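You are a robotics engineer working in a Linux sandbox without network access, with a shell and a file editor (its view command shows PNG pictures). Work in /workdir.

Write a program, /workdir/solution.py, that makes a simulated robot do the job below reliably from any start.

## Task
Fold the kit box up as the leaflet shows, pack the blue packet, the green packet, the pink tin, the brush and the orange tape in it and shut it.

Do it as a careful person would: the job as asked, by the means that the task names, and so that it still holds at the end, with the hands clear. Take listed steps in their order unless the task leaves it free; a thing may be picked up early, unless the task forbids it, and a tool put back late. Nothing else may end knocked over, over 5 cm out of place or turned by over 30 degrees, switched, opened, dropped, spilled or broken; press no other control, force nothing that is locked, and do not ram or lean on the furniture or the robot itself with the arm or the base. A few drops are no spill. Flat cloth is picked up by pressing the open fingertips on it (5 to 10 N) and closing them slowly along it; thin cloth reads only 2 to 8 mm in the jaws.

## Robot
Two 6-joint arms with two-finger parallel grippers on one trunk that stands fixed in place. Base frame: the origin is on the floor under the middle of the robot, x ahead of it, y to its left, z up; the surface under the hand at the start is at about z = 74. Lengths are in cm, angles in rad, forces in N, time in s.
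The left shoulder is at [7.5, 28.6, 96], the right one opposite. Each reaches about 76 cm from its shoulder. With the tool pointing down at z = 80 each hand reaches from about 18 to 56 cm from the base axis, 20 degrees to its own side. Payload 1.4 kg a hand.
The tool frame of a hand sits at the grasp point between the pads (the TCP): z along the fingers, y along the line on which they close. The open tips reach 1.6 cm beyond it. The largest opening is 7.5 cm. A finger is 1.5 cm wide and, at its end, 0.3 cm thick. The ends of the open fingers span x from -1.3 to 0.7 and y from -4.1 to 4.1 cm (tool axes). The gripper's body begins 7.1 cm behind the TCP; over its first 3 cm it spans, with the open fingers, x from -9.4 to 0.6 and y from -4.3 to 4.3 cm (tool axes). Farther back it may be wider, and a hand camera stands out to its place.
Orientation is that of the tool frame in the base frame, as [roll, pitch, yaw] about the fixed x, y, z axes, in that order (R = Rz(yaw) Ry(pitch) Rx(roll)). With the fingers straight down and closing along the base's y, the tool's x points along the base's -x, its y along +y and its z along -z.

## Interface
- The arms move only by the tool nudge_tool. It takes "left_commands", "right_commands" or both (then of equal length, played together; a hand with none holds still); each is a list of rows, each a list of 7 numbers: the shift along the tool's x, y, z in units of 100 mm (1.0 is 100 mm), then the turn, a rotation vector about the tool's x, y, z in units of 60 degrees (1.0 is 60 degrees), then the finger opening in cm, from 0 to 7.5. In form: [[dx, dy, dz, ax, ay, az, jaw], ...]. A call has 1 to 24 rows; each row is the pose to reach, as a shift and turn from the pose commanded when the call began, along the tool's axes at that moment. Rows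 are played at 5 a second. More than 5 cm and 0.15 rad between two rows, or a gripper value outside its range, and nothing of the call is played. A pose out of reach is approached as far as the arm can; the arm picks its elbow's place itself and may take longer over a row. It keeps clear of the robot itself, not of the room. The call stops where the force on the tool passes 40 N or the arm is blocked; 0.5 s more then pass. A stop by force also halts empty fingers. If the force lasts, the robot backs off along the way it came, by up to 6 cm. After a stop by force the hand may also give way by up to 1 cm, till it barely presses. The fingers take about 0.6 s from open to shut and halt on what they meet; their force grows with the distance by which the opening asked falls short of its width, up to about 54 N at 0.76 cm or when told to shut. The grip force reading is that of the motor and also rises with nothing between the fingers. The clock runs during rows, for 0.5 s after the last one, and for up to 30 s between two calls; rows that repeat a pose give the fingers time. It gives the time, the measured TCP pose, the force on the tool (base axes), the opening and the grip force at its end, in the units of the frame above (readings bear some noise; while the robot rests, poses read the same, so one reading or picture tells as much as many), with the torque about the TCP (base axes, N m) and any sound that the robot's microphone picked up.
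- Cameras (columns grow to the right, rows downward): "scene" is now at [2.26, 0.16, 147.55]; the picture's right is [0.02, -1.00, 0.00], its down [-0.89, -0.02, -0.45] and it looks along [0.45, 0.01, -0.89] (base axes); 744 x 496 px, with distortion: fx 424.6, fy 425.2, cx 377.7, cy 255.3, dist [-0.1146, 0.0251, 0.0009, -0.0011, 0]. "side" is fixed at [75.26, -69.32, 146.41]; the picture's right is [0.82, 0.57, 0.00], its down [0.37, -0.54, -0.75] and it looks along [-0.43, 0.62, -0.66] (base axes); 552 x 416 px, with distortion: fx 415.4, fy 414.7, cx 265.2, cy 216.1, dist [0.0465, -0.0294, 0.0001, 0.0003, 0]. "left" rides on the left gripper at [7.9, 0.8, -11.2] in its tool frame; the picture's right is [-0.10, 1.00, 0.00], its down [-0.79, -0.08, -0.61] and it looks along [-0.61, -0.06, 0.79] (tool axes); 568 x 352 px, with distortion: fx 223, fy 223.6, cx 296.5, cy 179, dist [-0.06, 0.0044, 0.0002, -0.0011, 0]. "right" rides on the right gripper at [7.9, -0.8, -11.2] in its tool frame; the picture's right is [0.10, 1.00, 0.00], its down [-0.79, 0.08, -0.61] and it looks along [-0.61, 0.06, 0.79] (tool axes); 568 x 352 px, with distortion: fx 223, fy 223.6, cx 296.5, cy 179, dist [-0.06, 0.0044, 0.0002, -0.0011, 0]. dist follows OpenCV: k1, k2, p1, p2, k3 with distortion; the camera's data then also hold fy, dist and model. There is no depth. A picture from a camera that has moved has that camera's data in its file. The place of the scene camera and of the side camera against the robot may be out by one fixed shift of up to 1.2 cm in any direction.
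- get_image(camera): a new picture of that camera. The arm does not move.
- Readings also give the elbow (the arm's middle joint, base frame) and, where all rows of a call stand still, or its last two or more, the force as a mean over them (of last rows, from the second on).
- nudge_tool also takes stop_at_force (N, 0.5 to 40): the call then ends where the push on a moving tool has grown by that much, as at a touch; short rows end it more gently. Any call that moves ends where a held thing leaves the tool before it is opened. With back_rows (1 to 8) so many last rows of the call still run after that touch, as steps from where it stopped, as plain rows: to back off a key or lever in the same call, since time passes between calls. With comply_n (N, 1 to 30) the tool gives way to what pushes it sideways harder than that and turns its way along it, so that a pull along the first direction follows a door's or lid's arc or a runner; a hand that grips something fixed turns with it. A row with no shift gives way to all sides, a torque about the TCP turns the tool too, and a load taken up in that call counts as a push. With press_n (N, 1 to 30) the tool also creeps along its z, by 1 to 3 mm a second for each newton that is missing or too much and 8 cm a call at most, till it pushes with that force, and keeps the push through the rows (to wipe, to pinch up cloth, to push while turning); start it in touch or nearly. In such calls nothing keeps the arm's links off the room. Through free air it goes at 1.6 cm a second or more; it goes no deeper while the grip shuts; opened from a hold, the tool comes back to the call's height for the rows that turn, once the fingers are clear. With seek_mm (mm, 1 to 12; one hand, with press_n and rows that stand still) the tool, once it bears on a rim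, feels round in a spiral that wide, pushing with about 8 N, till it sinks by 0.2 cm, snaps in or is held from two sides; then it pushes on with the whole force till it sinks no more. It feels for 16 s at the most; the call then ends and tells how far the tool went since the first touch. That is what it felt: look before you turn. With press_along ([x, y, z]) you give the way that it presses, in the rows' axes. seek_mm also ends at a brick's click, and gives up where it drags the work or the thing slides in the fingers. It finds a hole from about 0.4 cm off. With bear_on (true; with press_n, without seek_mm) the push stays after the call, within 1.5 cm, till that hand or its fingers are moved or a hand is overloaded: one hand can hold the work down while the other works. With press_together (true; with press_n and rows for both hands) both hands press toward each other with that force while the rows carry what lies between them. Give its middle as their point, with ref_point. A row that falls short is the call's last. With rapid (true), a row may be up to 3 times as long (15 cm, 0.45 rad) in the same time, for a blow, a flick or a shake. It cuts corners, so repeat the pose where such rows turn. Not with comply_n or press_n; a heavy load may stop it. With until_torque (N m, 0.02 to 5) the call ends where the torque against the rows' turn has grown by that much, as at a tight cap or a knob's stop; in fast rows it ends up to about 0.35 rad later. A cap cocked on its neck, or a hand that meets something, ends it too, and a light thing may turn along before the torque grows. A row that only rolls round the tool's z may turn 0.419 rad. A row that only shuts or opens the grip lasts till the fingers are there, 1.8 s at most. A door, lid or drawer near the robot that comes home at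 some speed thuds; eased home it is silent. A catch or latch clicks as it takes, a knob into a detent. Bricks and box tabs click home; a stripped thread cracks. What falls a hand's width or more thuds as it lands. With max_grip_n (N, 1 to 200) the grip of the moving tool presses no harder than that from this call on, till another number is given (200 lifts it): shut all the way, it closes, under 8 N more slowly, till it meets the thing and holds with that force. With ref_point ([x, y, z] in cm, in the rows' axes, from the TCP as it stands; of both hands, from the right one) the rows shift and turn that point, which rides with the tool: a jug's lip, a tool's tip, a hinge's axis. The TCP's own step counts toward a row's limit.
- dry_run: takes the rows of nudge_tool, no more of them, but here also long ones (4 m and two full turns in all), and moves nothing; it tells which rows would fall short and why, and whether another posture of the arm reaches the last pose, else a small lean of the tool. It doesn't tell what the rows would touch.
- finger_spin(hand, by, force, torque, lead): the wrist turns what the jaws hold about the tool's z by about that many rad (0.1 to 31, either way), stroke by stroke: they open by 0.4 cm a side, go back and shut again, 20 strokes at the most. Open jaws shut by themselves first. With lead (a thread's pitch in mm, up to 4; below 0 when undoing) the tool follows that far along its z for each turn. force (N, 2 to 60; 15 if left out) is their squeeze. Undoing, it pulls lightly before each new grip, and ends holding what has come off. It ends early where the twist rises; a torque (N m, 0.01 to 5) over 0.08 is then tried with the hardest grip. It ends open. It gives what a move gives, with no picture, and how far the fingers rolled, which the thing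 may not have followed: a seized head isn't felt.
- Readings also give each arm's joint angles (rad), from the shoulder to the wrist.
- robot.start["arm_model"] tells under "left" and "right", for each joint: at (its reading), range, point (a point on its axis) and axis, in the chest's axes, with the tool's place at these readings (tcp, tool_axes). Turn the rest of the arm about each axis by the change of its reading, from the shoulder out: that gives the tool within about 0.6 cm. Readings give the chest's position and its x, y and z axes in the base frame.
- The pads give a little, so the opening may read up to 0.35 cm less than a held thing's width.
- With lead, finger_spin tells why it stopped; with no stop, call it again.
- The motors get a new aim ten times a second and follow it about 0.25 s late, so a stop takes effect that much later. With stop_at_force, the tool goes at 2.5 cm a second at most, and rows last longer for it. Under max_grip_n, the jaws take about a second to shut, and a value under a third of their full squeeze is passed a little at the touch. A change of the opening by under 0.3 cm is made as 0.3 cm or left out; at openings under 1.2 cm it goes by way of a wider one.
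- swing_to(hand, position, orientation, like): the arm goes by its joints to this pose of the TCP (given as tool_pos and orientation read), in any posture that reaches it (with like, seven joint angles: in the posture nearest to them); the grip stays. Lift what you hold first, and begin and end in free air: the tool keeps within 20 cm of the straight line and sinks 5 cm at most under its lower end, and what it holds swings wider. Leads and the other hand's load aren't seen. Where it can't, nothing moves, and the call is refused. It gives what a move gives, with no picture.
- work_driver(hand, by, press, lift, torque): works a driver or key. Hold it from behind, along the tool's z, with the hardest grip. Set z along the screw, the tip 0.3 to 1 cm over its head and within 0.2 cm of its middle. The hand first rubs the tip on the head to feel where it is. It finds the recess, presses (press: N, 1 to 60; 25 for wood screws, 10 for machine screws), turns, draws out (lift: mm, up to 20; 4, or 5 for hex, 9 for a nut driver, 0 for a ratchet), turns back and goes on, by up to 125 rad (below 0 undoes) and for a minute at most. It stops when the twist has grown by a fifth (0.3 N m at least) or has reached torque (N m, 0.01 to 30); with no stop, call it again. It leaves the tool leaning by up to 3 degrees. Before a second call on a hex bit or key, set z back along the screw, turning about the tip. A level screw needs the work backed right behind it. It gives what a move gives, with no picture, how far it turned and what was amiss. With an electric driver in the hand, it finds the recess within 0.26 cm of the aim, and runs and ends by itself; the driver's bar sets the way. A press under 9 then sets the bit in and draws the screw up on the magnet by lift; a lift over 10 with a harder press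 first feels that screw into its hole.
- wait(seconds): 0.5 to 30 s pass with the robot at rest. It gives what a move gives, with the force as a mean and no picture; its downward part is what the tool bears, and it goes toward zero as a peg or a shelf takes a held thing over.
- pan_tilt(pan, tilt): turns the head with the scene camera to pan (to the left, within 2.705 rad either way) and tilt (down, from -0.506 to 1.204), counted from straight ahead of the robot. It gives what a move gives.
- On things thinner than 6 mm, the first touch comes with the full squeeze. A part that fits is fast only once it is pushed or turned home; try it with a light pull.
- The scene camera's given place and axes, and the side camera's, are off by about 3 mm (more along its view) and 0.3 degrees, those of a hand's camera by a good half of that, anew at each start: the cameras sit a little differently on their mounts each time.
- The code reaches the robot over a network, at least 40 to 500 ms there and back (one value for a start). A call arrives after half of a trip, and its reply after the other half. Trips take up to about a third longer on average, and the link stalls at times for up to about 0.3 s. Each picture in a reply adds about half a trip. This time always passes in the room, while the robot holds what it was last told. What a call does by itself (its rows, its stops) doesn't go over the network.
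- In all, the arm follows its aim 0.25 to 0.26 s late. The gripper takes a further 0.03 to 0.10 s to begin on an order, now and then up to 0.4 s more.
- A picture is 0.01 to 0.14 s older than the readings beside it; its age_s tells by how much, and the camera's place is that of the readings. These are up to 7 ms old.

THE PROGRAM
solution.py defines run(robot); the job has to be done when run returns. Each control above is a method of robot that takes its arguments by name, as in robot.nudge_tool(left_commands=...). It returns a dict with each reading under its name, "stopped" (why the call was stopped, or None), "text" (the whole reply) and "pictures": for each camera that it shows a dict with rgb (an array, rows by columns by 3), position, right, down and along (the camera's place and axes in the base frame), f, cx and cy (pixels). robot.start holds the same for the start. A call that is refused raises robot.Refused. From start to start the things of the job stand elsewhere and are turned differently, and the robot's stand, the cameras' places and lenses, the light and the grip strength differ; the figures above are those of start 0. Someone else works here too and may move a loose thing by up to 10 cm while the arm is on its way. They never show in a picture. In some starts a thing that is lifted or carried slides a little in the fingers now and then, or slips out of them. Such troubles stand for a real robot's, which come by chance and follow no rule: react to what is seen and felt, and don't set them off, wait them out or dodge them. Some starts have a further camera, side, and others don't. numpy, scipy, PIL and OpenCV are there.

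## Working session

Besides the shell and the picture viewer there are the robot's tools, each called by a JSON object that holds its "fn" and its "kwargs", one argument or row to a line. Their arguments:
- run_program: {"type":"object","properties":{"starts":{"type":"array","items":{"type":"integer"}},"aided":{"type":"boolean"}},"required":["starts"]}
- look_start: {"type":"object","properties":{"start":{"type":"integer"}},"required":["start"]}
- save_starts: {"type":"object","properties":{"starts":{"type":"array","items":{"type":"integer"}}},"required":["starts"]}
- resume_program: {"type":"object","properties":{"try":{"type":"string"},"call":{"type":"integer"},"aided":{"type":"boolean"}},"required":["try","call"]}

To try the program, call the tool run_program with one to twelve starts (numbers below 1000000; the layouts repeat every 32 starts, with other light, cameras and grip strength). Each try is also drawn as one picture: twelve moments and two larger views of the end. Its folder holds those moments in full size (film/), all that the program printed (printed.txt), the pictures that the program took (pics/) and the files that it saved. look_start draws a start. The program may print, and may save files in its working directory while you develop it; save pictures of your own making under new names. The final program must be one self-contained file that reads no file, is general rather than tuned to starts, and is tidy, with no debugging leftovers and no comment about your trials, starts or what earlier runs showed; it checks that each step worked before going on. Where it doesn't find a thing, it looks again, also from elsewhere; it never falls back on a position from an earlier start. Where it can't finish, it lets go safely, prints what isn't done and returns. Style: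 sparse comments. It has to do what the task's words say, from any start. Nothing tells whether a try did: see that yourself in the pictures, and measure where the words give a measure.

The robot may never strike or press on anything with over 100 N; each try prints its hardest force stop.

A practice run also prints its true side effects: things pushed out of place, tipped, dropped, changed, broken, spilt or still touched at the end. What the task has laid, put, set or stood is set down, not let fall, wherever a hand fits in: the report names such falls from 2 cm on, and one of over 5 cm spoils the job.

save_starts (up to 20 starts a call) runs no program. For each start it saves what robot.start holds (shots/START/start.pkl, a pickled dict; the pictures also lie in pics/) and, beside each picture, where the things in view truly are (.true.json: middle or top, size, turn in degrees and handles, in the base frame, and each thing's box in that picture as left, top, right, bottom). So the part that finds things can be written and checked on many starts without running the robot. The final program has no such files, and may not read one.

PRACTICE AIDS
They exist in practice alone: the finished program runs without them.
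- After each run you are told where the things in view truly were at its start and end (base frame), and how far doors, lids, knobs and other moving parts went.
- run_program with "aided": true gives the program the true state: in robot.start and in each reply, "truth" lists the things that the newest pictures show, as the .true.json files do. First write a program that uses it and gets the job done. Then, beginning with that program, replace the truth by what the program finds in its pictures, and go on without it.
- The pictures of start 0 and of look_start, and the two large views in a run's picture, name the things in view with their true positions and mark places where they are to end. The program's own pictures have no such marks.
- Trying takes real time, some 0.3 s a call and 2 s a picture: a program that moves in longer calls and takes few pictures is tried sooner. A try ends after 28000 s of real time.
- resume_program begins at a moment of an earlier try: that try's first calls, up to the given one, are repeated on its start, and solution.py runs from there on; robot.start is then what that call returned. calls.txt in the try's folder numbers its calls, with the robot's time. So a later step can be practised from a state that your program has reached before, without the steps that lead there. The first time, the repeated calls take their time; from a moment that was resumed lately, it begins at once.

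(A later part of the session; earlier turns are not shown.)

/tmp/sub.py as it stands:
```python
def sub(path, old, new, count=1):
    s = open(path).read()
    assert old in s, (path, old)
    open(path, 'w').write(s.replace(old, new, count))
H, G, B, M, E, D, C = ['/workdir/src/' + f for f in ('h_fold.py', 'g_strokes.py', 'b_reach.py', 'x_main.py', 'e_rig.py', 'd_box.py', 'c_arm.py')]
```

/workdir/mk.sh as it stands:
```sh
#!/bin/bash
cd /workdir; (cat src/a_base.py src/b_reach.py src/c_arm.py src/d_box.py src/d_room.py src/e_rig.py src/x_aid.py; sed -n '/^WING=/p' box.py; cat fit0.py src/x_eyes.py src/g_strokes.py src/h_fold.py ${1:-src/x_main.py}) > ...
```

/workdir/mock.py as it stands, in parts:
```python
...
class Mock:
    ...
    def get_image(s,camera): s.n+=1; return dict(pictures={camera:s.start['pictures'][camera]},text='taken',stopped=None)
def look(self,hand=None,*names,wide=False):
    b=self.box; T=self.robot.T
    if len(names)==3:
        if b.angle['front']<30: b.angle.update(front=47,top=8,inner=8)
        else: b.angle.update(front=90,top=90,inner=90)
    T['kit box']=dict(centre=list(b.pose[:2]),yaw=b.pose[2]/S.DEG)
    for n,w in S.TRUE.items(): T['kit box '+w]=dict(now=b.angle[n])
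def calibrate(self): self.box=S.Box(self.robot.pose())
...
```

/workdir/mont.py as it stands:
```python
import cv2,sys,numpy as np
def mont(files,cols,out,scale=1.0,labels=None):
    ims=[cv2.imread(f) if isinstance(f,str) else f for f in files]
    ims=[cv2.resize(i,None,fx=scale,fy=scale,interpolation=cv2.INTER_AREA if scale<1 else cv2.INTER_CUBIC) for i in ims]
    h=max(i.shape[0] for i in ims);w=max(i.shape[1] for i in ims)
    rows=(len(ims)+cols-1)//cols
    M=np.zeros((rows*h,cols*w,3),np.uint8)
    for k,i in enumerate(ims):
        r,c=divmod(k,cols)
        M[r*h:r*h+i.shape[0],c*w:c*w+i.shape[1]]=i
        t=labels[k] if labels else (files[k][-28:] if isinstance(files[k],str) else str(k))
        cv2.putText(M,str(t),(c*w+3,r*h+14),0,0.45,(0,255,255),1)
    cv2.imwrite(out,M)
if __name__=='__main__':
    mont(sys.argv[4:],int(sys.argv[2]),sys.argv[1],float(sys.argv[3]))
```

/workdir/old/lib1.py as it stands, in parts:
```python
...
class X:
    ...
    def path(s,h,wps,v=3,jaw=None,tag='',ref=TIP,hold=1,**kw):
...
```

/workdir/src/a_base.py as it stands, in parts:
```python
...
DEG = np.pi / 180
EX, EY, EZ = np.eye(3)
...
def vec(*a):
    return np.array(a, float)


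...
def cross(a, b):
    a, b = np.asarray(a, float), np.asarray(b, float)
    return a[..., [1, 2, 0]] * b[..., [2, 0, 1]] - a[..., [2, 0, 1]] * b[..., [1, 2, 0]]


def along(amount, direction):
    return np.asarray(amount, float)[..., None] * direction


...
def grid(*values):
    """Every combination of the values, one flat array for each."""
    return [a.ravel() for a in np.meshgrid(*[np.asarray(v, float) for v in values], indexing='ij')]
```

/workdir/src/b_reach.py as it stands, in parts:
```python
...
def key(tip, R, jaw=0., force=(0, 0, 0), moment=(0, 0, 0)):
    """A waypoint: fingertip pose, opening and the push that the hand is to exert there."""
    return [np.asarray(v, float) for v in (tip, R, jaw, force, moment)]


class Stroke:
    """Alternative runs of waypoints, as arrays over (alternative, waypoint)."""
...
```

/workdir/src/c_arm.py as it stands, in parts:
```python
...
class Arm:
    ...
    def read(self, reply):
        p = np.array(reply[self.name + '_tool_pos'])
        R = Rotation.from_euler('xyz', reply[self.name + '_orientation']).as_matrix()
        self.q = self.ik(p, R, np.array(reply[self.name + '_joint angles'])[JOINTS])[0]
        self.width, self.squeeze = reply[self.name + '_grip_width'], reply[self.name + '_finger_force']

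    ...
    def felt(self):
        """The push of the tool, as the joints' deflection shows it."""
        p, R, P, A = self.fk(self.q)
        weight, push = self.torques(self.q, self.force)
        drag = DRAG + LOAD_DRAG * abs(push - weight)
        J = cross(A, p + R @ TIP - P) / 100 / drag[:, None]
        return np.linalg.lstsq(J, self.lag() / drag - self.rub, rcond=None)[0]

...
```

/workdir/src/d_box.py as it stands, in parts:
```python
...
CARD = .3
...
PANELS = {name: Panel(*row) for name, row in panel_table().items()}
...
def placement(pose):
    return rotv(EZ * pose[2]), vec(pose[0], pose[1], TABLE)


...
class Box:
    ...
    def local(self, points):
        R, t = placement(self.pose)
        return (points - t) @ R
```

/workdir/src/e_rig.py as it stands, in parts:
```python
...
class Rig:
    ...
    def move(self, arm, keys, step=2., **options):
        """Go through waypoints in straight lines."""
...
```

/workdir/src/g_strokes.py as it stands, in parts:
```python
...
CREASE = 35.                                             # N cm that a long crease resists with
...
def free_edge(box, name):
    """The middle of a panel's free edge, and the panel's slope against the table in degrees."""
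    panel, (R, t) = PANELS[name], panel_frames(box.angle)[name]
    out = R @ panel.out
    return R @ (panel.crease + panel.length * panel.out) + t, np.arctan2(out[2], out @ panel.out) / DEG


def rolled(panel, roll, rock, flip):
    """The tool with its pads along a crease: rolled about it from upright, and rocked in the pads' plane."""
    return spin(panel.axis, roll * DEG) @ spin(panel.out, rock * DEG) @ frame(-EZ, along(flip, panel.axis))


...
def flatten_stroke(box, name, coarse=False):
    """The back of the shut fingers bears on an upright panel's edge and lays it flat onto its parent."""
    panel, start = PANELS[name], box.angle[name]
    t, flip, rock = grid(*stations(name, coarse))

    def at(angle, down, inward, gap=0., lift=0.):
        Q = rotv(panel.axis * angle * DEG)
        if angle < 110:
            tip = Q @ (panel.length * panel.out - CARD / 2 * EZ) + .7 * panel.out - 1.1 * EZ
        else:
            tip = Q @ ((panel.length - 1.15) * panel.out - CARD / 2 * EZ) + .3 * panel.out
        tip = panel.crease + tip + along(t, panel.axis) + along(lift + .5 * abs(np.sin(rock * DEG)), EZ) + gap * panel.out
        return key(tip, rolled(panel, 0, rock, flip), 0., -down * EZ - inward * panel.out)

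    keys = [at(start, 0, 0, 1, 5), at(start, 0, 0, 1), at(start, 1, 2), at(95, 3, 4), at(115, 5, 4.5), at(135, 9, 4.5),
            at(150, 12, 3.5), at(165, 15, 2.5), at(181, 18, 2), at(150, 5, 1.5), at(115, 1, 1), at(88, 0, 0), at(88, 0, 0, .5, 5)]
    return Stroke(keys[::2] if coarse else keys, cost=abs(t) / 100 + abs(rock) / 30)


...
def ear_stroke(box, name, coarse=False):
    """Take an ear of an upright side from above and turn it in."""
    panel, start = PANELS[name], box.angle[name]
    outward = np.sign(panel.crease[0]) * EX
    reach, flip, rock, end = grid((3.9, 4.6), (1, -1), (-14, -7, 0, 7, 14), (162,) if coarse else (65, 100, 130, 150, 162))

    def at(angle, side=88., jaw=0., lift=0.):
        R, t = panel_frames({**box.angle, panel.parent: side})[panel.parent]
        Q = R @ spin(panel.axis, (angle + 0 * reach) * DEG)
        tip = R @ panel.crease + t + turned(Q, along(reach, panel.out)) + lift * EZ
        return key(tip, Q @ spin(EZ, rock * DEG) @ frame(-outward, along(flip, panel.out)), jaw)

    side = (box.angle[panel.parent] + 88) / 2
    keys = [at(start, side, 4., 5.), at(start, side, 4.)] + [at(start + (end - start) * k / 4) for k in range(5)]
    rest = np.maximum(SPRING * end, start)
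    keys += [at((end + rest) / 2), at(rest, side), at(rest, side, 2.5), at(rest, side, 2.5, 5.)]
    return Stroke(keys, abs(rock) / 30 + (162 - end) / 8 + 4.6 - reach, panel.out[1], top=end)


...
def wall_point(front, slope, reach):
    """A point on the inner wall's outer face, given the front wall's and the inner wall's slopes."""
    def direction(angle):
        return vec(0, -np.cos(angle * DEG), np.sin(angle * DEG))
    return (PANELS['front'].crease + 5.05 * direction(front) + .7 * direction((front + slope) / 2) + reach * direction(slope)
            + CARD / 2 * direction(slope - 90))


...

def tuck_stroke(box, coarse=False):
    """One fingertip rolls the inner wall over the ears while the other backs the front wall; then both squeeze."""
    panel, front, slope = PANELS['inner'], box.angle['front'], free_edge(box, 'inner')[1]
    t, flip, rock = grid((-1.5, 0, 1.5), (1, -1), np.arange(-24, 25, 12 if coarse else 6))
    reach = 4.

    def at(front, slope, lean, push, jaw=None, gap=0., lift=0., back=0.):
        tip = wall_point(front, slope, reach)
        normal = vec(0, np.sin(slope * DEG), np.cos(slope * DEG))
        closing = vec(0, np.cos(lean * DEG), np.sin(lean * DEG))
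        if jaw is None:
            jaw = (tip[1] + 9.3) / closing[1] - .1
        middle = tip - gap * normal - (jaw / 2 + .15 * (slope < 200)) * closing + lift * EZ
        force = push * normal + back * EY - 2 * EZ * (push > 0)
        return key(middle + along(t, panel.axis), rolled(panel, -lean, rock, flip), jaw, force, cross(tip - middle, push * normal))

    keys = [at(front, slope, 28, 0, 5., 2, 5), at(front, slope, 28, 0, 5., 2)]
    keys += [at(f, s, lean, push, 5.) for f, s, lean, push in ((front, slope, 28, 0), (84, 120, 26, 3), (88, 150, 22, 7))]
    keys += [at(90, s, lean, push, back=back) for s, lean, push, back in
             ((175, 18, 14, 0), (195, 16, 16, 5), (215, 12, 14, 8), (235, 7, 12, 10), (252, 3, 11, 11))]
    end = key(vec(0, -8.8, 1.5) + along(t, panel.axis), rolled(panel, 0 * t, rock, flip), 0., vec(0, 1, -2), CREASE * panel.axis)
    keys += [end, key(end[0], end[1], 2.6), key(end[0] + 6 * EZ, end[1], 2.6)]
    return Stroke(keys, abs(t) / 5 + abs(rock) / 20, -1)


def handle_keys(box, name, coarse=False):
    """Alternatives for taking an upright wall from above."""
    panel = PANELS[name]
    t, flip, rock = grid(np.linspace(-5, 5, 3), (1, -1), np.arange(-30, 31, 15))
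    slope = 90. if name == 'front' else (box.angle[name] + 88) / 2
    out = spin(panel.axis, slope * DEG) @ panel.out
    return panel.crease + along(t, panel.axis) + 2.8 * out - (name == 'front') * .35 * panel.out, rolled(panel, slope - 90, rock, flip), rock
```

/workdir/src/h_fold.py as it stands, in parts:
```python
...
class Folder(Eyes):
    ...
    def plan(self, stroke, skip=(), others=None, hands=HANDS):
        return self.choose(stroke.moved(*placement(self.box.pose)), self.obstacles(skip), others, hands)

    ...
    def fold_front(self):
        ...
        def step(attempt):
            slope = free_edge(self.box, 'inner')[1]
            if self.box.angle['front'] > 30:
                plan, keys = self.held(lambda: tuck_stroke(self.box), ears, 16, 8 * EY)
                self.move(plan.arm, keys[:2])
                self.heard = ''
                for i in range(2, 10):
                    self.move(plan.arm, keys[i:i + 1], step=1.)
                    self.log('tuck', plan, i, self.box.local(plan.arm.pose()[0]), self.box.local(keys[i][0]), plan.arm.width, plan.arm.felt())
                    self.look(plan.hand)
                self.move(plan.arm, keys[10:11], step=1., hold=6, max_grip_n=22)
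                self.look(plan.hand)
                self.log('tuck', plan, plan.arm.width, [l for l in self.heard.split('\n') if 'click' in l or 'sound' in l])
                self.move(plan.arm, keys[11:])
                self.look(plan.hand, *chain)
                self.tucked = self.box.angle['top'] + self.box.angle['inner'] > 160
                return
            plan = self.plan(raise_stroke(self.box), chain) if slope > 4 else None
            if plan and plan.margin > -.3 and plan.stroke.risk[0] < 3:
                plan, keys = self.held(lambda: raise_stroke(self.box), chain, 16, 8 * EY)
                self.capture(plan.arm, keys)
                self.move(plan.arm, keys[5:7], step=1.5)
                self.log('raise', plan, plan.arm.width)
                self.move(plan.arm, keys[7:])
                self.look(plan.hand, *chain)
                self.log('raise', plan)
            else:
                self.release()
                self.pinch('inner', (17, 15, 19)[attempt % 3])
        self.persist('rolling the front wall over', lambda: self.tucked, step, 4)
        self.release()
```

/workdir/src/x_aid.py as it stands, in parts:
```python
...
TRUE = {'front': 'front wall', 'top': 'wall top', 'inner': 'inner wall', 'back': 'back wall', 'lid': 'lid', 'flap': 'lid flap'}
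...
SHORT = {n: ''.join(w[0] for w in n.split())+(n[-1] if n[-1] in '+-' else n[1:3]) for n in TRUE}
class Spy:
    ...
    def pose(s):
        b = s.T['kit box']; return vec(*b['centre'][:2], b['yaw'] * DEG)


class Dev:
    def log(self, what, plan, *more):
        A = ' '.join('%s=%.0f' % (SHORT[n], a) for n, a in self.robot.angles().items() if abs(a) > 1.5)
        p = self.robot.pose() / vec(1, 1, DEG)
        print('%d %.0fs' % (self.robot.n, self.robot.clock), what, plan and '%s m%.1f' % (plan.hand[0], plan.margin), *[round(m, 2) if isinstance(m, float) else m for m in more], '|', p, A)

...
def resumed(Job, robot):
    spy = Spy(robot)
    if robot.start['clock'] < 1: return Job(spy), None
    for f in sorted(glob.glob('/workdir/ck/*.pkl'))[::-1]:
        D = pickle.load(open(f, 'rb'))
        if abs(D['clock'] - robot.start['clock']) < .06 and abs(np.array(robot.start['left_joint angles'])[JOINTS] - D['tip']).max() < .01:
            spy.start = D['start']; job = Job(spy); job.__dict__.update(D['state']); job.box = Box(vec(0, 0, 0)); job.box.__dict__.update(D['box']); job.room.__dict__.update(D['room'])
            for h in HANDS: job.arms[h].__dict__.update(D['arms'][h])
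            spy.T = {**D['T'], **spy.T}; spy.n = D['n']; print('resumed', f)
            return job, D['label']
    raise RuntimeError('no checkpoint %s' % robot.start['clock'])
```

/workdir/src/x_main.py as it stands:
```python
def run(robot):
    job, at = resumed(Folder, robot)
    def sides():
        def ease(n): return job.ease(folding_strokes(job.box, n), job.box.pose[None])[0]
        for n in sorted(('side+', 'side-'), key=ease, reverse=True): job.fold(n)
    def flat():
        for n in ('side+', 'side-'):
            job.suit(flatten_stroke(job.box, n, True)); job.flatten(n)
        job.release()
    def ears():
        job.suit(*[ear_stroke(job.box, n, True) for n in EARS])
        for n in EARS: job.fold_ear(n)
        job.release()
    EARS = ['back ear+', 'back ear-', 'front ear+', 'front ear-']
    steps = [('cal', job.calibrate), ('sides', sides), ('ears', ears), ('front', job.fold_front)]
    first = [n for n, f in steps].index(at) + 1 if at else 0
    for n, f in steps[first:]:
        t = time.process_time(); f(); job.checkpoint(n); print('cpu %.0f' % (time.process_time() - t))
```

```bash
cd /workdir; head -14 runs/038_start27/printed.txt | cut -c1-170; cd runs/038_start27/pics; python3 /workdir/mont.py /workdir/v/a.png 3 .9 $(ls *right.png | tail -9)
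```

```text
resumed /workdir/ck/034_start27_ears.pkl
261 486s pinch r m2.1 inner 5.87 4.82 | [37.2 -0.4  3. ] top=6 inn=4 s+=75 fe+=82 be+=82 s-=75 fe-=83 be-=84
274 510s raise r m2.3 0.18 | [37.2 -0.4  3. ] fro=86 top=25 inn=15 s+=75 fe+=82 be+=82 s-=74 fe-=89 be-=84
277 514s raise r m2.3 | [37.2 -0.4  3. ] fro=41 top=12 inn=7 s+=75 fe+=82 be+=82 s-=74 fe-=84 be-=84
282 520s tuck r m3.7 2 [ -0.1 -18.    6. ] [  0.  -17.9   6.1] 5.0 [-0.1  0.6 -0.7] | [37.2 -0.4  3. ] fro=41 top=12 inn=7 s+=75 fe+=82 be+=82 s-=74 fe-=84 be-=84
285 522s tuck r m3.7 3 [ -0.1 -10.3   7.3] [ -0.  -10.    8.2] 4.97 [-0.4  1.2  0.8] | [37.2 -0.4  3. ] fro=88 top=15 inn=9 s+=75 fe+=90 be+=82 s-=74 fe-=90 be-=84
288 524s tuck r m3.7 4 [-0.1 -8.2  6.2] [-0.  -8.1  6.9] 4.97 [-0.2  1.4 -4.3] | [37.2 -0.4  3. ] fro=96 top=31 inn=18 s+=75 fe+=115 be+=82 s-=74 fe-=115 be-=84
291 526s tuck r m3.7 5 [-0.2 -7.5  5.5] [ 0.  -7.1  5.4] 4.72 [  0.1   1.1 -17.5] | [37.2 -0.4  3. ] fro=98 top=43 inn=23 s+=75 fe+=125 be+=82 s-=74 fe-=122 be-=83
294 527s tuck r m3.7 6 [-0.2 -7.4  5.3] [-0.  -7.1  4. ] 4.72 [  0.3   2.9 -24.2] | [37.2 -0.4  3. ] fro=98 top=45 inn=24 s+=75 fe+=126 be+=82 s-=74 fe-=124 be-=83
297 529s tuck r m3.7 7 [-0.2 -7.1  5.3] [ 0.  -7.2  2.9] 4.14 [  0.5   3.  -25.9] | [37.2 -0.4  3. ] fro=98 top=47 inn=24 s+=75 fe+=128 be+=82 s-=74 fe-=126 be-=83
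300 530s tuck r m3.7 8 [-0.2 -6.7  5.4] [-0.  -7.6  2. ] 3.17 [  1.2   2.1 -25.8] | [37.2 -0.4  3. ] fro=98 top=49 inn=24 s+=75 fe+=129 be+=82 s-=74 fe-=128 be-=83
303 532s tuck r m3.7 9 [-0.2 -6.6  5.4] [-0.  -8.1  1.5] 2.12 [  1.6   1.1 -25.9] | [37.2 -0.4  3. ] fro=98 top=53 inn=20 s+=75 fe+=133 be+=82 s-=74 fe-=131 be-=83
308 534s tuck r m3.7 0.0 [] | [37.2 -0.4  3. ] fro=97 top=55 inn=21 s+=75 fe+=132 be+=82 s-=74 fe-=132 be-=83
316 543s tuck r m3.7 2 [ -0.3 -14.4   7.5] [  0.  -14.3   7.8] 5.0 [-0.1  0.2  0. ] | [37.2 -0.4  3. ] fro=56 top=29 inn=11 s+=75 fe+=82 be+=82 s-=74 fe-=84 be-=83
```

View /workdir/v/a.png

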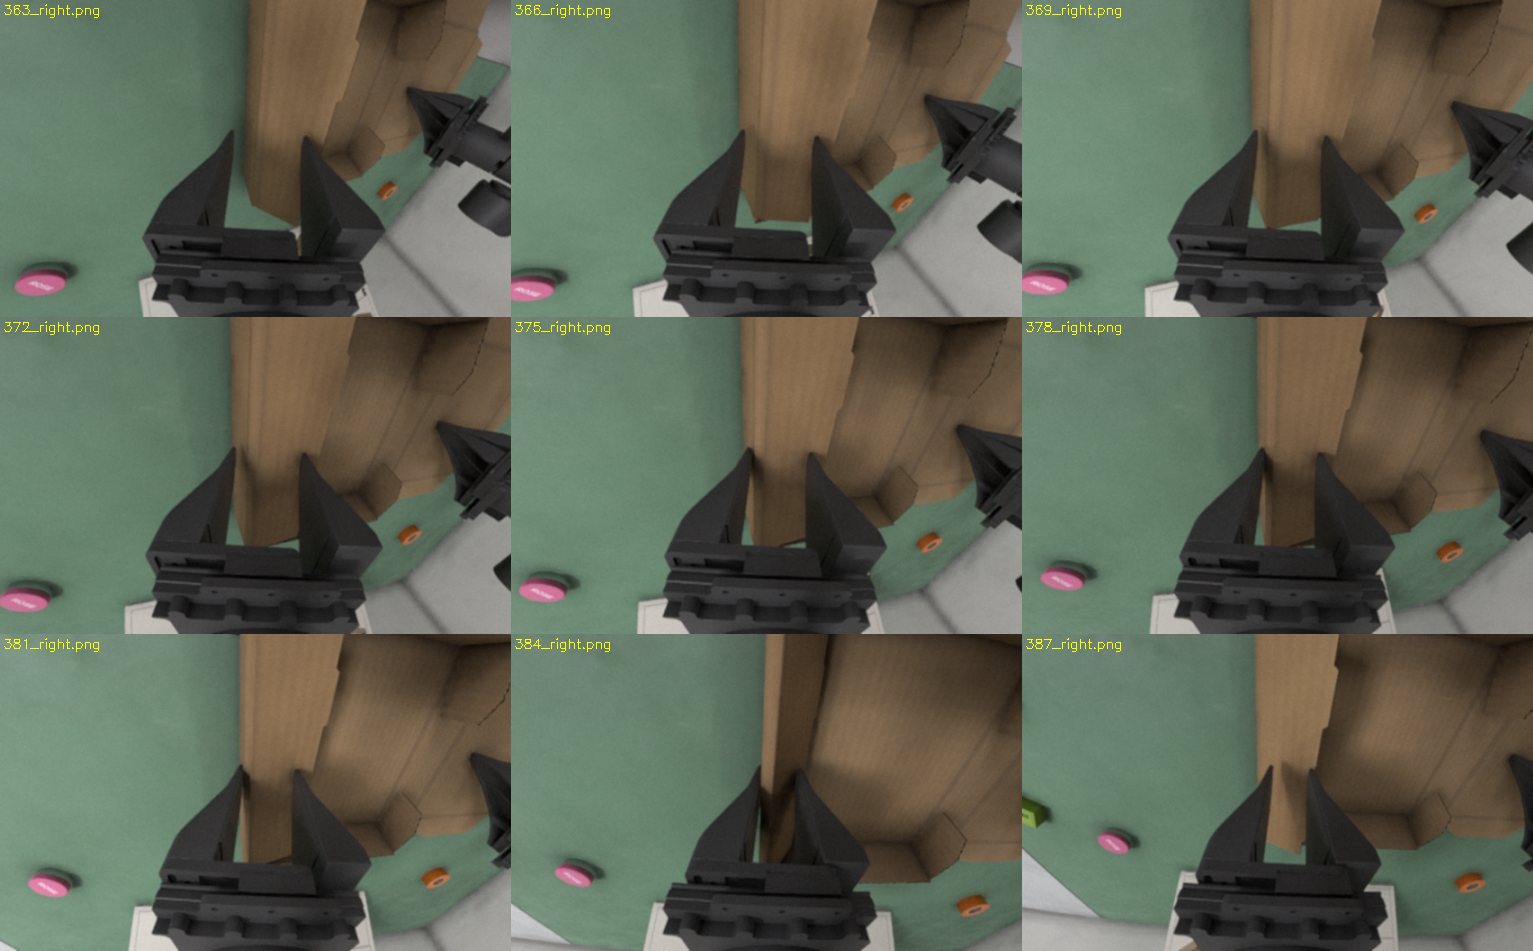

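```bash
cd /workdir; python3 - <<'EOF'
from sys import path; path.append('/tmp')
from sub import *
s = open(G).read()
a = s.index('def tuck_stroke'); b = s.index('def handle_keys')
s = s[:a] + '''def tuck_stroke(box, coarse=False):
    """One fingertip rolls the inner wall over the ears while the other backs the front wall; then both squeeze."""
    panel, front, slope = PANELS['inner'], box.angle['front'], free_edge(box, 'inner')[1]
    t, flip, rock = grid((-1.5, 0, 1.5), (1, -1), np.arange(-24, 25, 12 if coarse else 6))

    def at(front, slope, lean, inward=0., down=0., gap=0., lift=0.):
        tip = wall_point(front, slope, 4.1)
        normal = vec(0, np.sin(slope * DEG), np.cos(slope * DEG))
        closing = vec(0, np.cos(lean * DEG), np.sin(lean * DEG))
        jaw = 5.2 if slope < 170 else (tip[1] + 9.3 + 3 * np.cos(front * DEG)) / closing[1]
        middle = tip - gap * normal - (jaw / 2 + .15 * (slope < 200)) * closing + lift * EZ
        force = vec(0, inward, -down)
        return key(middle + along(t, panel.axis), rolled(panel, -lean, rock, flip), jaw, force, cross(tip - middle, force))

    keys = [at(front, slope, 28, gap=2, lift=5), at(front, slope, 28, gap=2), at(front, slope, 28)]
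    keys += [at(*row) for row in ((80, max(120, slope + 5), 26, 2.5, 1), (83, max(150, slope + 5), 22, 2, 4), (85, 175, 18, -1, 10),
                                  (86, 195, 16, -3, 14), (87, 215, 12, -1, 12), (89, 235, 7, 1, 8), (90, 252, 3, 1, 5))]
    end = key(vec(0, -8.8, 1.5) + along(t, panel.axis), rolled(panel, 0 * t, rock, flip), 0., vec(0, 1, -2), CREASE * panel.axis)
    keys += [end, key(end[0], end[1], 2.6), key(end[0] + 6 * EZ, end[1], 2.6)]
    return Stroke(keys, abs(t) / 5 + abs(rock) / 20, -1)


''' + s[b:]
open(G, 'w').write(s)
sub(H, """                for i in range(2, 10):
                    self.move(plan.arm, keys[i:i + 1], step=1.)
                    self.log('tuck', plan, i, self.box.local(plan.arm.pose()[0]), self.box.local(keys[i][0]), plan.arm.width, plan.arm.felt())
                    self.look(plan.hand)
                self.move(plan.arm, keys[10:11], step=1., hold=6, max_grip_n=22)
                self.look(plan.hand)
""", """                bias, v = 0., placement(self.box.pose)[0][:, 1]
                for i in range(2, 10):
                    tip, *rest = keys[i]
                    for again in range(3):
                        self.move(plan.arm, [key(tip + bias * v, *rest)], step=1.)
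                        miss = (tip - plan.arm.pose()[0]) @ v
                        if i < 3 or abs(miss) < .2:
                            break
                        bias = np.clip(bias + 1.2 * miss, -2.5, 2.5)
                    self.robot.get_image(camera='scene'); self.robot.get_image(camera='left'); self.robot.get_image(camera='right')
                    self.log('tuck', plan, i, again, bias, self.box.local(plan.arm.pose()[0])[1:], self.box.local(keys[i][0])[1:], plan.arm.width, plan.arm.felt())
                self.move(plan.arm, keys[10:11], step=1., hold=6, max_grip_n=30)
                self.look(plan.hand)
""")
sub(H, "lambda: self.tucked, step, 4)", "lambda: self.tucked, step, 4)")
sub('/workdir/src/x_aid.py', "A = ' '.join('%s=%.0f' % (SHORT[n], a) for", "A = ' '.join('%s%s%.0f' % (SHORT[n], '=' if self.robot.n - self.robot.fresh['kit box ' + TRUE[n]] < 4 else '~', a) for")
sub('/workdir/src/x_aid.py', "spy.T = {**D['T'], **spy.T};", "spy.T = {**D['T'], **spy.T}; spy.fresh = dict.fromkeys(spy.T, 0);")
sub('/workdir/mock.py', "    for n,w in S.TRUE.items(): T['kit box '+w]=dict(now=b.angle[n])", "    for n,w in S.TRUE.items(): T['kit box '+w]=dict(now=b.angle[n]); self.robot.fresh['kit box '+w]=self.robot.n")
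EOF
./mk.sh; for s in 27; do echo == $s; timeout 280 python3 mock.py $s 2>&1 | cut -c1-120 | sed -n '/checkpoint ears/,$p'; done
```

```text
== 27
checkpoint ears call 111
cpu 3
119 299s pinch r m2.1 inner 0.22 0.22 | [38.3 -2.6 -3. ] inn=10 s+=79 fe+=84 be+=84 s-=79 fe-=84 be-=84
128 322s raise r m2.2 0.22 | [38.3 -2.6 -3. ] inn~10 s+~79 fe+~84 be+~84 s-~79 fe-~84 be-~84
129 325s raise r m2.2 | [38.3 -2.6 -3. ] fro=47 top=8 inn=8 s+=79 fe+=84 be+=84 s-=79 fe-=84 be-=84
135 330s tuck r m1.9 2 0 0.0 [-17.1   7.6] [-17.4   6.7] 5.2 [-0.  -0.4 -1.1] | [38.3 -2.6 -3. ] fro~47 top~8 inn~8 s+~7
141 335s tuck r m1.9 3 2 -1.33 [-9.8  8. ] [-10.5   8.2] 5.2 [-0.7 -1.7  1.8] | [38.3 -2.6 -3. ] fro~47 top~8 inn~8 s+~7
147 338s tuck r m1.9 4 2 0.54 [-9.2  6. ] [-8.5  6.9] 5.2 [-0.3  0.6  0.2] | [38.3 -2.6 -3. ] fro~47 top~8 inn~8 s+~79 f
153 342s tuck r m1.9 5 2 2.5 [-8.2  2.1] [-7.5  5.4] 4.72 [ 0.4 -0.1  0.3] | [38.3 -2.6 -3. ] fro~47 top~8 inn~8 s+~79 f
159 346s tuck r m1.9 6 2 2.5 [-10.1  -0.4] [-7.4  4. ] 4.73 [-0.4 -0.6  1.1] | [38.3 -2.6 -3. ] fro~47 top~8 inn~8 s+~79
165 349s tuck r m1.9 7 2 2.5 [-8.4 -0.6] [-7.4  2.9] 4.19 [ 0.4 -0.  -0.1] | [38.3 -2.6 -3. ] fro~47 top~8 inn~8 s+~79 f
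170 352s tuck r m1.9 8 1 0.73 [-7.7  0.6] [-7.7  1.9] 3.28 [-0.5  0.2 -0.2] | [38.3 -2.6 -3. ] fro~47 top~8 inn~8 s+~79 
175 354s tuck r m1.9 9 1 0.08 [-8.3  0.8] [-8.2  1.4] 2.25 [-0.7  0.5  0.2] | [38.3 -2.6 -3. ] fro~47 top~8 inn~8 s+~79 
176 357s tuck r m1.9 0.22 [] | [38.3 -2.6 -3. ] fro=47 top=8 inn=8 s+=79 fe+=84 be+=84 s-=79 fe-=84 be-=84
checkpoint front call 179
cpu 1
calls 179 time 361
```

{"fn": "resume_program", "kwargs": {
  "try": "034_start27",
  "call": 248,
  "aided": true
}}

```text
start 27: the program crashed; ended at 579 s after 130 calls; force stops 0; side effects: wj kit lid is still touched; picture: runs/039_start27/film.png
truly, at the start (base frame, cm): kit box middle [44.3, -5.6, 74.1], turned 5.0 degrees; blue packet middle [36.0, -42.2, 74.9], turned -77.0 degrees; kit box inside top [44.3, -5.4, 74.3], turned 5.0 degrees; green packet middle [52.5, -47.4, 74.9], turned 61.0 degrees; pink tin middle [57.8, -34.0, 74.8], turned 19.0 degrees; brush middle [42.0, 37.0, 74.9], turned -46.0 degrees; orange tape middle [62.8, 32.6, 74.9], turned -150.0 degrees; kit box lid flap middle [41.6, 28.0, 74.1], turned to 0.0 degrees (shut 90.0, open 0.0); kit box left lid wing middle [30.8, 16.7, 74.1], turned to 0.0 degrees (shut 90.0, open 0.0); kit box lid middle [42.5, 17.3, 74.1], turned to 0.0 degrees (shut 90.0, open 0.0); kit box left front ear middle [32.6, -18.3, 74.1], turned to -0.0 degrees (shut 90.0, open 0.0); kit box inner wall middle [45.7, -23.0, 74.1], turned to -0.0 degrees (shut 90.0, open 0.0); kit box right lid wing middle [54.1, 18.6, 74.1], turned to 0.0 degrees (shut 90.0, open 0.0); kit box wall top middle [45.4, -20.1, 74.1], turned to -0.0 degrees (shut 90.0, open 0.0); kit box left back ear middle [30.7, 5.1, 74.1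], turned to 0.0 degrees (shut 90.0, open 0.0)
truly, at the end (base frame, cm): kit box middle [37.3, -0.5, 74.2], turned 3.0 degrees; blue packet middle [36.0, -42.2, 74.9], turned -77.0 degrees; kit box inside top [37.3, -0.4, 74.3], turned 3.0 degrees; green packet middle [52.5, -47.4, 74.9], turned 61.0 degrees; pink tin middle [57.8, -34.0, 74.8], turned 19.0 degrees; brush middle [43.6, 38.3, 74.9], turned -24.0 degrees; orange tape middle [62.8, 32.6, 74.9], turned -150.0 degrees; kit box inner wall middle [37.9, -10.5, 80.1], turned to 69.3 degrees (shut 90.0, open 0.0); kit box lid middle [36.0, 22.3, 74.1], turned to 0.1 degrees (shut 90.0, open 0.0); kit box wall top middle [38.0, -12.7, 78.6], turned to 30.0 degrees (shut 90.0, open 0.0); kit box back wall middle [36.6, 11.2, 74.1], turned to -0.1 degrees (shut 90.0, open 0.0); kit box front wall middle [37.9, -11.2, 76.2], turned to 54.1 degrees (shut 90.0, open 0.0); kit box left front ear middle [29.9, -10.1, 77.4], turned to 83.8 degrees (shut 90.0, open 0.0); kit box right front ear middle [45.8, -9.2, 77.3], turned to 82.7 degrees (shut 90.0, open 0.0); kit box left back ear middle [28.7, 8.1, 77.3], turned to 83.4 degrees (shut 90.0, open 0.0); kit box right back ear middle [44.8, 9.1, 77.3], turned to 81.8 degrees (shut 90.0, open 0.0)
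truly, parts that move: kit box lid flap turns from 90 (shut) to 0 (open) degrees: 0 at the start, 0 to 0 on the way, 0 at the end; kit box left lid wing turns from 90 (shut) to 0 (open) degrees: 0 at the start, 0 to 0 on the way, 0 at the end; kit box lid turns from 90 (shut) to 0 (open) degrees: 0 at the start, 0 to 2.1 on the way, 0.1 at the end; kit box left front ear turns from 90 (shut) to 0 (open) degrees: -0 at the start, -0 to 119.1 on the way, 83.8 at the end; kit box inner wall turns from 90 (shut) to 0 (open) degrees: -0 at the start, -0 to 121.2 on the way, 69.3 at the end; kit box right lid wing turns from 90 (shut) to 0 (open) degrees: 0 at the start, 0 to 0.4 on the way, 0.4 at the end; kit box wall top turns from 90 (shut) to 0 (open) degrees: -0 at the start, -0 to 56.8 on the way, 30 at the end; kit box left back ear turns from 90 (shut) to 0 (open) degrees: 0 at the start, 0 to 83.9 on the way, 83.4 at the end
37.3 -0.5  3. ] fro=92 top=48 inn=36 s+~75 fe+=116 be+=82 s-~74 fe-=116 be-=83
319 539s tuck r m1.9 9 2 -2.5 [-7.3  5.1] [-8.2  1.4] 2.59 [  2.3  -1.1 -24.1] | [37.3 -0.5  3. ] fro=94 top=47 inn=39 s+~75 fe+=118 be+=82 s-~74 fe-=118 be-=83
322 541s tuck r m1.9 0.0 [] | [37.3 -0.5  3. ] fro=93 top=56 inn=28 s+~75 fe+=118 be+=82 s-~74 fe-=119 be-=83
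333 550s tuck r m1.9 2 0 0.0 [-14.1   7.3] [-14.    7.7] 5.18 [-0.1  0.3 -0.2] | [37.3 -0.5  3. ] fro=54 top=29 inn=20 s+~75 fe+=82 be+=82 s-~74 fe-=84 be-=83
339 554s tuck r m1.9 3 2 -0.44 [-10.2   7.7] [-10.5   8.2] 5.18 [0.2 0.1 2.1] | [37.3 -0.5  3. ] fro=75 top=31 inn=20 s+~75 fe+=85 be+=82 s-~74 fe-=85 be-=83
343 556s tuck r m1.9 4 0 -0.44 [-8.6  6.6] [-8.5  6.9] 5.18 [ 0.2 -0.3 -1.8] | [37.3 -0.5  3. ] fro=80 top=42 inn=28 s+~75 fe+=88 be+=82 s-~74 fe-=89 be-=83
348 559s tuck r m1.9 5 1 -0.89 [-7.3  5.4] [-7.5  5.4] 4.72 [ 1.2 -4.7 -8.1] | [37.3 -0.5  3. ] fro=86 top=45 inn=40 s+~75 fe+=102 be+=82 s-~74 fe-=102 be-=83
354 562s tuck r m1.9 6 2 -1.92 [-7.6  4.4] [-7.4  4. ] 4.75 [  1.5  -7.5 -14. ] | [37.3 -0.5  3. ] fro=83 top=44 inn=59 s+~75 fe+=98 be+=82 s-~74 fe-=99 be-=83
360 566s tuck r m1.9 7 2 2.41 [-8.1  0.2] [-7.4  2.9] 4.18 [-0.1 -1.2  1. ] | [37.3 -0.5  3. ] fro=89 top=50 inn=104 s+~75 fe+=90 be+=82 s-~74 fe-=90 be-=83
366 570s tuck r m1.9 8 2 0.74 [-7.3  0. ] [-7.7  1.9] 3.13 [0.3 0.2 0.4] | [37.3 -0.5  3. ] fro=89 top=47 inn=104 s+~75 fe+=90 be+=82 s-~74 fe-=90 be-=83
372 574s tuck r m1.9 9 2 -0.72 [-7.9  0.1] [-8.2  1.4] 2.34 [ 1.  -1.3  0.8] | [37.3 -0.5  3. ] fro=90 top=48 inn=114 s+~75 fe+=90 be+=82 s-~74 fe-=90 be-=83
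375 577s tuck r m1.9 1.01 [] | [37.3 -0.5  3. ] fro=90 top=57 inn=121 bac=2 s+~75 fe+=90 be+=82 s-~74 fe-=90 be-=83
Traceback (most recent call last):
  File "solution.py", line 1253, in run
    t = time.process_time(); f(); job.checkpoint(n); print('cpu %.0f' % (time.process_time() - t))
                             ~^^
  File "solution.py", line 1232, in fold_front
    self.persist('rolling the front wall over', lambda: self.tucked, step, 4)
    ~~~~~~~~~~~~^^^^^^^^^^^^^^^^^^^^^^^^^^^^^^^^^^^^^^^^^^^^^^^^^^^^^^^^^^^^^
  File "solution.py", line 1137, in persist
    raise Trouble(what + ' is not done')
<run_path>.Trouble: rolling the front wall over is not done
```

```bash
cd /workdir; head -14 runs/039_start27/printed.txt | cut -c1-170; cd runs/039_start27/pics; python3 /workdir/mont.py /workdir/v/a.png 2 1.2 $(ls *right.png | tail -5 | head -4) $(ls *left.png | tail -3 | head -2)
```

```text
resumed /workdir/ck/034_start27_ears.pkl
261 486s pinch r m2.1 inner 5.9 4.68 | [37.3 -0.5  3. ] top=6 inn=4 s+=75 fe+=82 be+=82 s-=75 fe-=83 be-=84
274 510s raise r m2.3 0.18 | [37.3 -0.5  3. ] fro=87 top=24 inn=15 s+~75 fe+~82 be+=82 s-=74 fe-=91 be-=84
277 513s raise r m2.3 | [37.3 -0.5  3. ] fro=42 top=12 inn=7 s+~75 fe+~82 be+=82 s-=74 fe-=84 be-=84
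285 519s tuck r m1.9 2 0 0.0 [-18.   6.] [-17.9   6.3] 5.18 [ 0.  -0.   0.8] | [37.3 -0.5  3. ] fro=42 top=12 inn=7 s+~75 fe+~82 be+=82 s-~74 fe-~84 be-=84
290 523s tuck r m1.9 3 1 -0.28 [-10.5   8. ] [-10.5   8.2] 5.18 [0.  0.9 0.8] | [37.3 -0.5  3. ] fro=85 top=16 inn=9 bac=2 s+~75 fe+=88 be+=82 s-~74 fe-=88 be-=84
294 524s tuck r m1.9 4 0 -0.28 [-8.6  6.8] [-8.5  6.9] 5.18 [ 0.1  0.6 -3.4] | [37.3 -0.5  3. ] fro=95 top=25 inn=15 s+~75 fe+=106 be+=82 s-~74 fe-=106 be-=84
298 527s tuck r m1.9 5 0 -0.28 [-7.5  5.5] [-7.5  5.4] 4.64 [  0.4  -1.9 -11.2] | [37.3 -0.5  3. ] fro=95 top=47 inn=23 s+~75 fe+=115 be+=82 s-~74 fe-=115 be-=83
302 528s tuck r m1.9 6 0 -0.28 [-7.4  5.3] [-7.4  4. ] 4.68 [  0.7  -2.2 -20.6] | [37.3 -0.5  3. ] fro=95 top=47 inn=28 s+~75 fe+=117 be+=82 s-~74 fe-=117 be-=83
307 531s tuck r m1.9 7 1 -0.58 [-7.2  5.1] [-7.4  2.9] 4.18 [  1.1   0.  -22.4] | [37.3 -0.5  3. ] fro=94 top=47 inn=33 s+~75 fe+=118 be+=82 s-~74 fe-=118 be-=83
313 535s tuck r m1.9 8 2 -2.5 [-7.2  5.2] [-7.7  1.9] 3.35 [  2.6  -1.6 -18.9] | [37.3 -0.5  3. ] fro=92 top=48 inn=36 s+~75 fe+=116 be+=82 s-~74 fe-=116 be-=83
319 539s tuck r m1.9 9 2 -2.5 [-7.3  5.1] [-8.2  1.4] 2.59 [  2.3  -1.1 -24.1] | [37.3 -0.5  3. ] fro=94 top=47 inn=39 s+~75 fe+=118 be+=82 s-~74 fe-=118 be-=83
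322 541s tuck r m1.9 0.0 [] | [37.3 -0.5  3. ] fro=93 top=56 inn=28 s+~75 fe+=118 be+=82 s-~74 fe-=119 be-=83
333 550s tuck r m1.9 2 0 0.0 [-14.1   7.3] [-14.    7.7] 5.18 [-0.1  0.3 -0.2] | [37.3 -0.5  3. ] fro=54 top=29 inn=20 s+~75 fe+=82 be+=82 s-~74 fe-=84 be-=83
```

View /workdir/v/a.png

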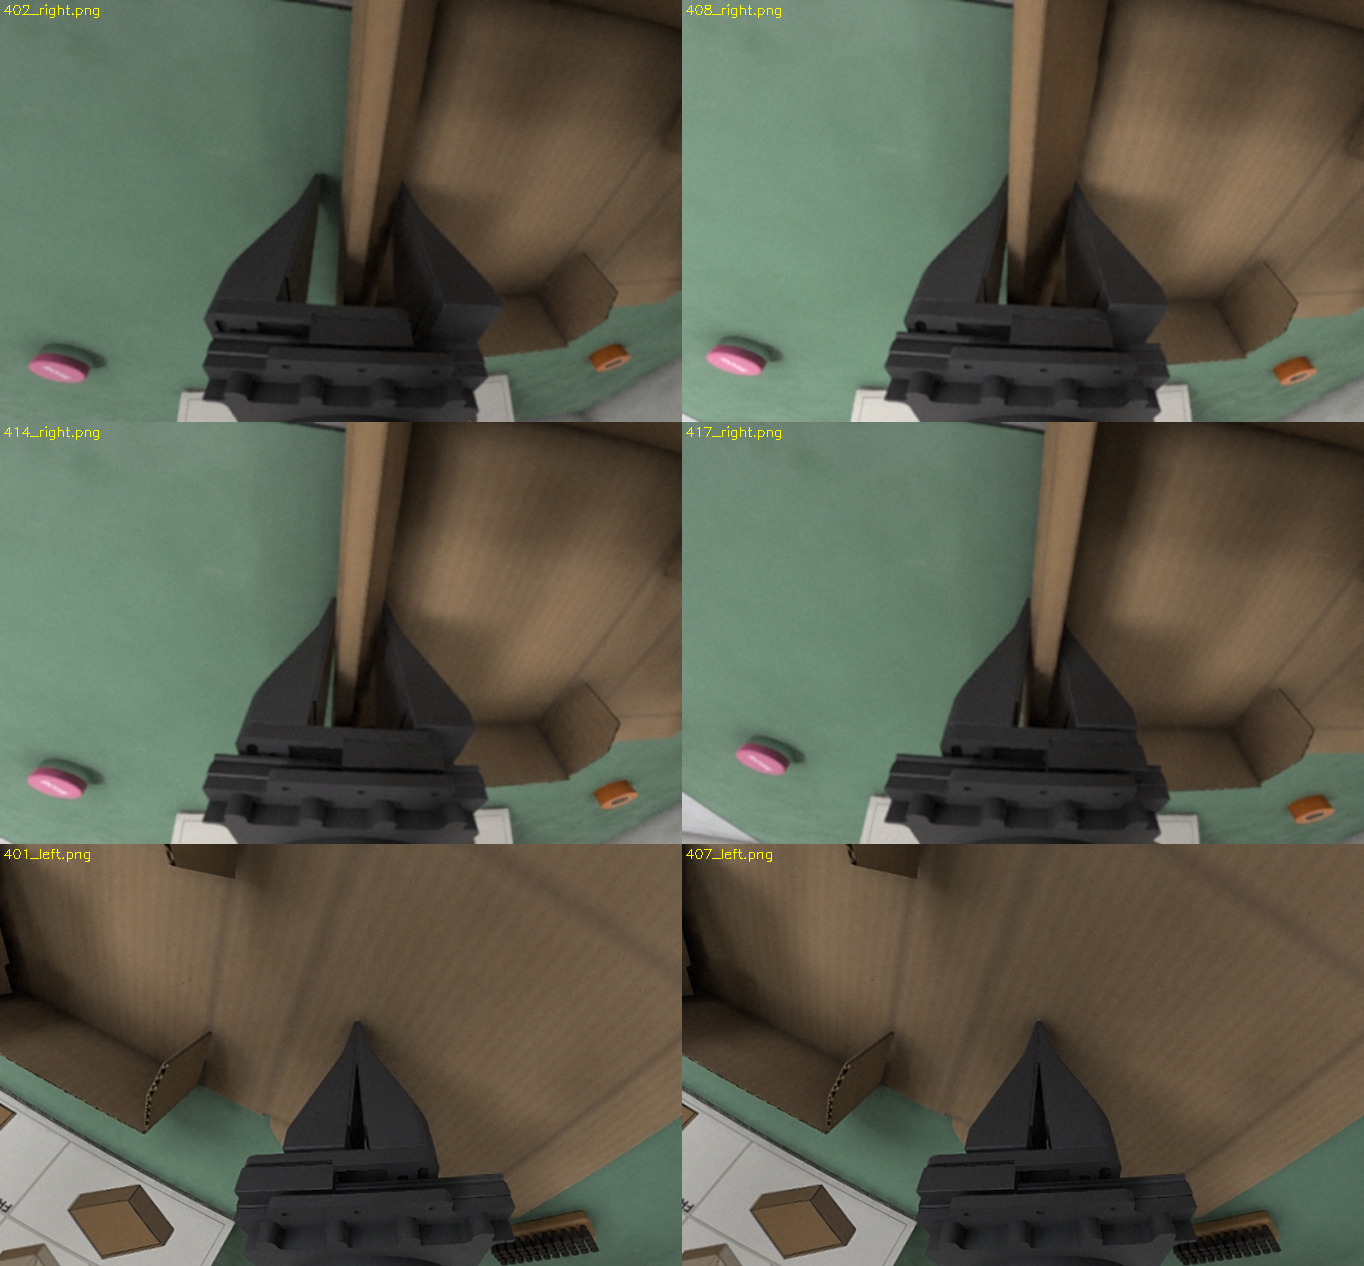

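```bash
cd /workdir; python3 - <<'EOF'
from sys import path; path.append('/tmp')
from sub import *
sub(G, """    keys = [at(start, 0, 0, 1, 5), at(start, 0, 0, 1), at(start, 1, 2), at(95, 3, 4), at(115, 5, 4.5), at(135, 9, 4.5),
            at(150, 12, 3.5), at(165, 15, 2.5), at(181, 18, 2), at(150, 5, 1.5), at(115, 1, 1), at(88, 0, 0), at(88, 0, 0, .5, 5)]
""", """    keys = [at(start, 0, 0, 1, 5), at(start, 0, 0, 1), at(start, 0, 0), at(95, .3, 1.2), at(115, 1.2, 2.5), at(135, 4, 3.5),
            at(147, 13, 4), at(160, 20, 3), at(175, 20, 2), at(150, 5, 1.5), at(115, 1, 1), at(88, 0, 0), at(88, 0, 0, .5, 5)]
""")
sub(G, "tip = Q @ (panel.length * panel.out - CARD / 2 * EZ) + .7 * panel.out - 1.1 * EZ", "tip = Q @ (panel.length * panel.out - CARD / 2 * EZ) + .6 * panel.out - .9 * EZ")
sub(G, "(panel.length - 1.15)", "(panel.length - .9)")
sub(G, """    keys += [at(*row) for row in ((80, max(120, slope + 5), 26, 2.5, 1), (83, max(150, slope + 5), 22, 2, 4), (85, 175, 18, -1, 10),
                                  (86, 195, 16, -3, 14), (87, 215, 12, -1, 12), (89, 235, 7, 1, 8), (90, 252, 3, 1, 5))]
""", """    keys += [at(front + (84 - front) * k, slope + (max(150, slope) - slope) * k, 28 - 6 * k, 2.5 * k ** .5, 4 * k ** 3) for k in (.25, .5, .75, 1)]
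    keys += [at(*row) for row in ((86, 175, 18, 0, 7), (87, 195, 16, -1, 9), (88, 215, 12, 0, 9), (89, 235, 7, 1, 7), (90, 252, 3, 1, 4))]
""")
sub(H, "for i in range(2, 10):\n                    tip, *rest", "self.move(plan.arm, keys[2:5])\n                for i in range(5, 12):\n                    tip, *rest")
sub(H, "if i < 3 or abs(miss) < .2:", "if abs(miss) < .2:")
sub(H, "bias = np.clip(bias + 1.2 * miss, -2.5, 2.5)", "bias = np.clip(bias + miss, -1.5, 1.5)")
sub(H, "self.move(plan.arm, keys[10:11], step=1., hold=6, max_grip_n=30)", "self.move(plan.arm, keys[12:13], step=1., hold=6, max_grip_n=30)")
sub(H, "self.move(plan.arm, keys[11:])\n                self.look(plan.hand, *chain)\n                self.tucked", "self.move(plan.arm, keys[13:])\n                self.look(plan.hand, *chain)\n                self.tucked")
sub(H, "self.robot.get_image(camera='left'); ", "")
sub(G, "(162,) if coarse else (65, 100, 130, 150, 162))", "[162 if start > -10 else 100] if coarse else (65, 100, 130, 150, 162))")
sub(M, "('ears', ears)", "('flat', flat), ('ears', ears)")
EOF
./mk.sh; for s in 27; do echo == $s; timeout 280 python3 mock.py $s 2>&1 | cut -c1-120 | sed -n '/checkpoint sides/,$p' | grep -v '  flat\|tuck'; done
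```

```text
== 27
checkpoint sides call 65
cpu 4
68 154s   hold r m1.3 [-7.8 10.1 -3.3] | [36.3 -2.6 13. ] s+=79 s-=79
77 168s flatten r m1.3 side+ | [36.3 -2.6 13. ] s+=90 s-=79
84 190s   hold r m2.2 [-1.2 15.9 -3.3] | [36.3 -2.6 13. ] s+=90 s-=79
93 204s flatten r m2.2 side- | [36.3 -2.6 13. ] s+=90 s-=90
checkpoint flat call 95
cpu 2
101 224s slide l m5.0 [36.3 -2.6  0.2] [38.3 -2.6 -0.1] | [38.3 -2.6 -3. ] s+=90 s-=90
111 256s ear l m1.3 back ear+ [162.] 0.22 | [38.3 -2.6 -3. ] s+=90 be+=84 s-=90
121 287s ear l m1.4 back ear- [162.] 0.22 | [38.3 -2.6 -3. ] s+=90 be+=84 s-=90 be-=84
131 318s ear r m3.5 front ear+ [162.] 0.22 | [38.3 -2.6 -3. ] s+=90 fe+=84 be+=84 s-=90 be-=84
141 348s ear r m1.9 front ear- [162.] 0.22 | [38.3 -2.6 -3. ] s+=90 fe+=84 be+=84 s-=90 fe-=84 be-=84
checkpoint ears call 143
cpu 3
151 366s pinch r m2.1 inner 0.22 0.22 | [38.3 -2.6 -3. ] inn=10 s+=90 fe+=84 be+=84 s-=90 fe-=84 be-=84
160 389s raise r m2.2 0.22 | [38.3 -2.6 -3. ] inn~10 s+~90 fe+~84 be+~84 s-~90 fe-~84 be-~84
161 393s raise r m2.2 | [38.3 -2.6 -3. ] fro=47 top=8 inn=8 s+=90 fe+=84 be+=84 s-=90 fe-=84 be-=84
checkpoint front call 200
cpu 1
calls 200 time 427
```

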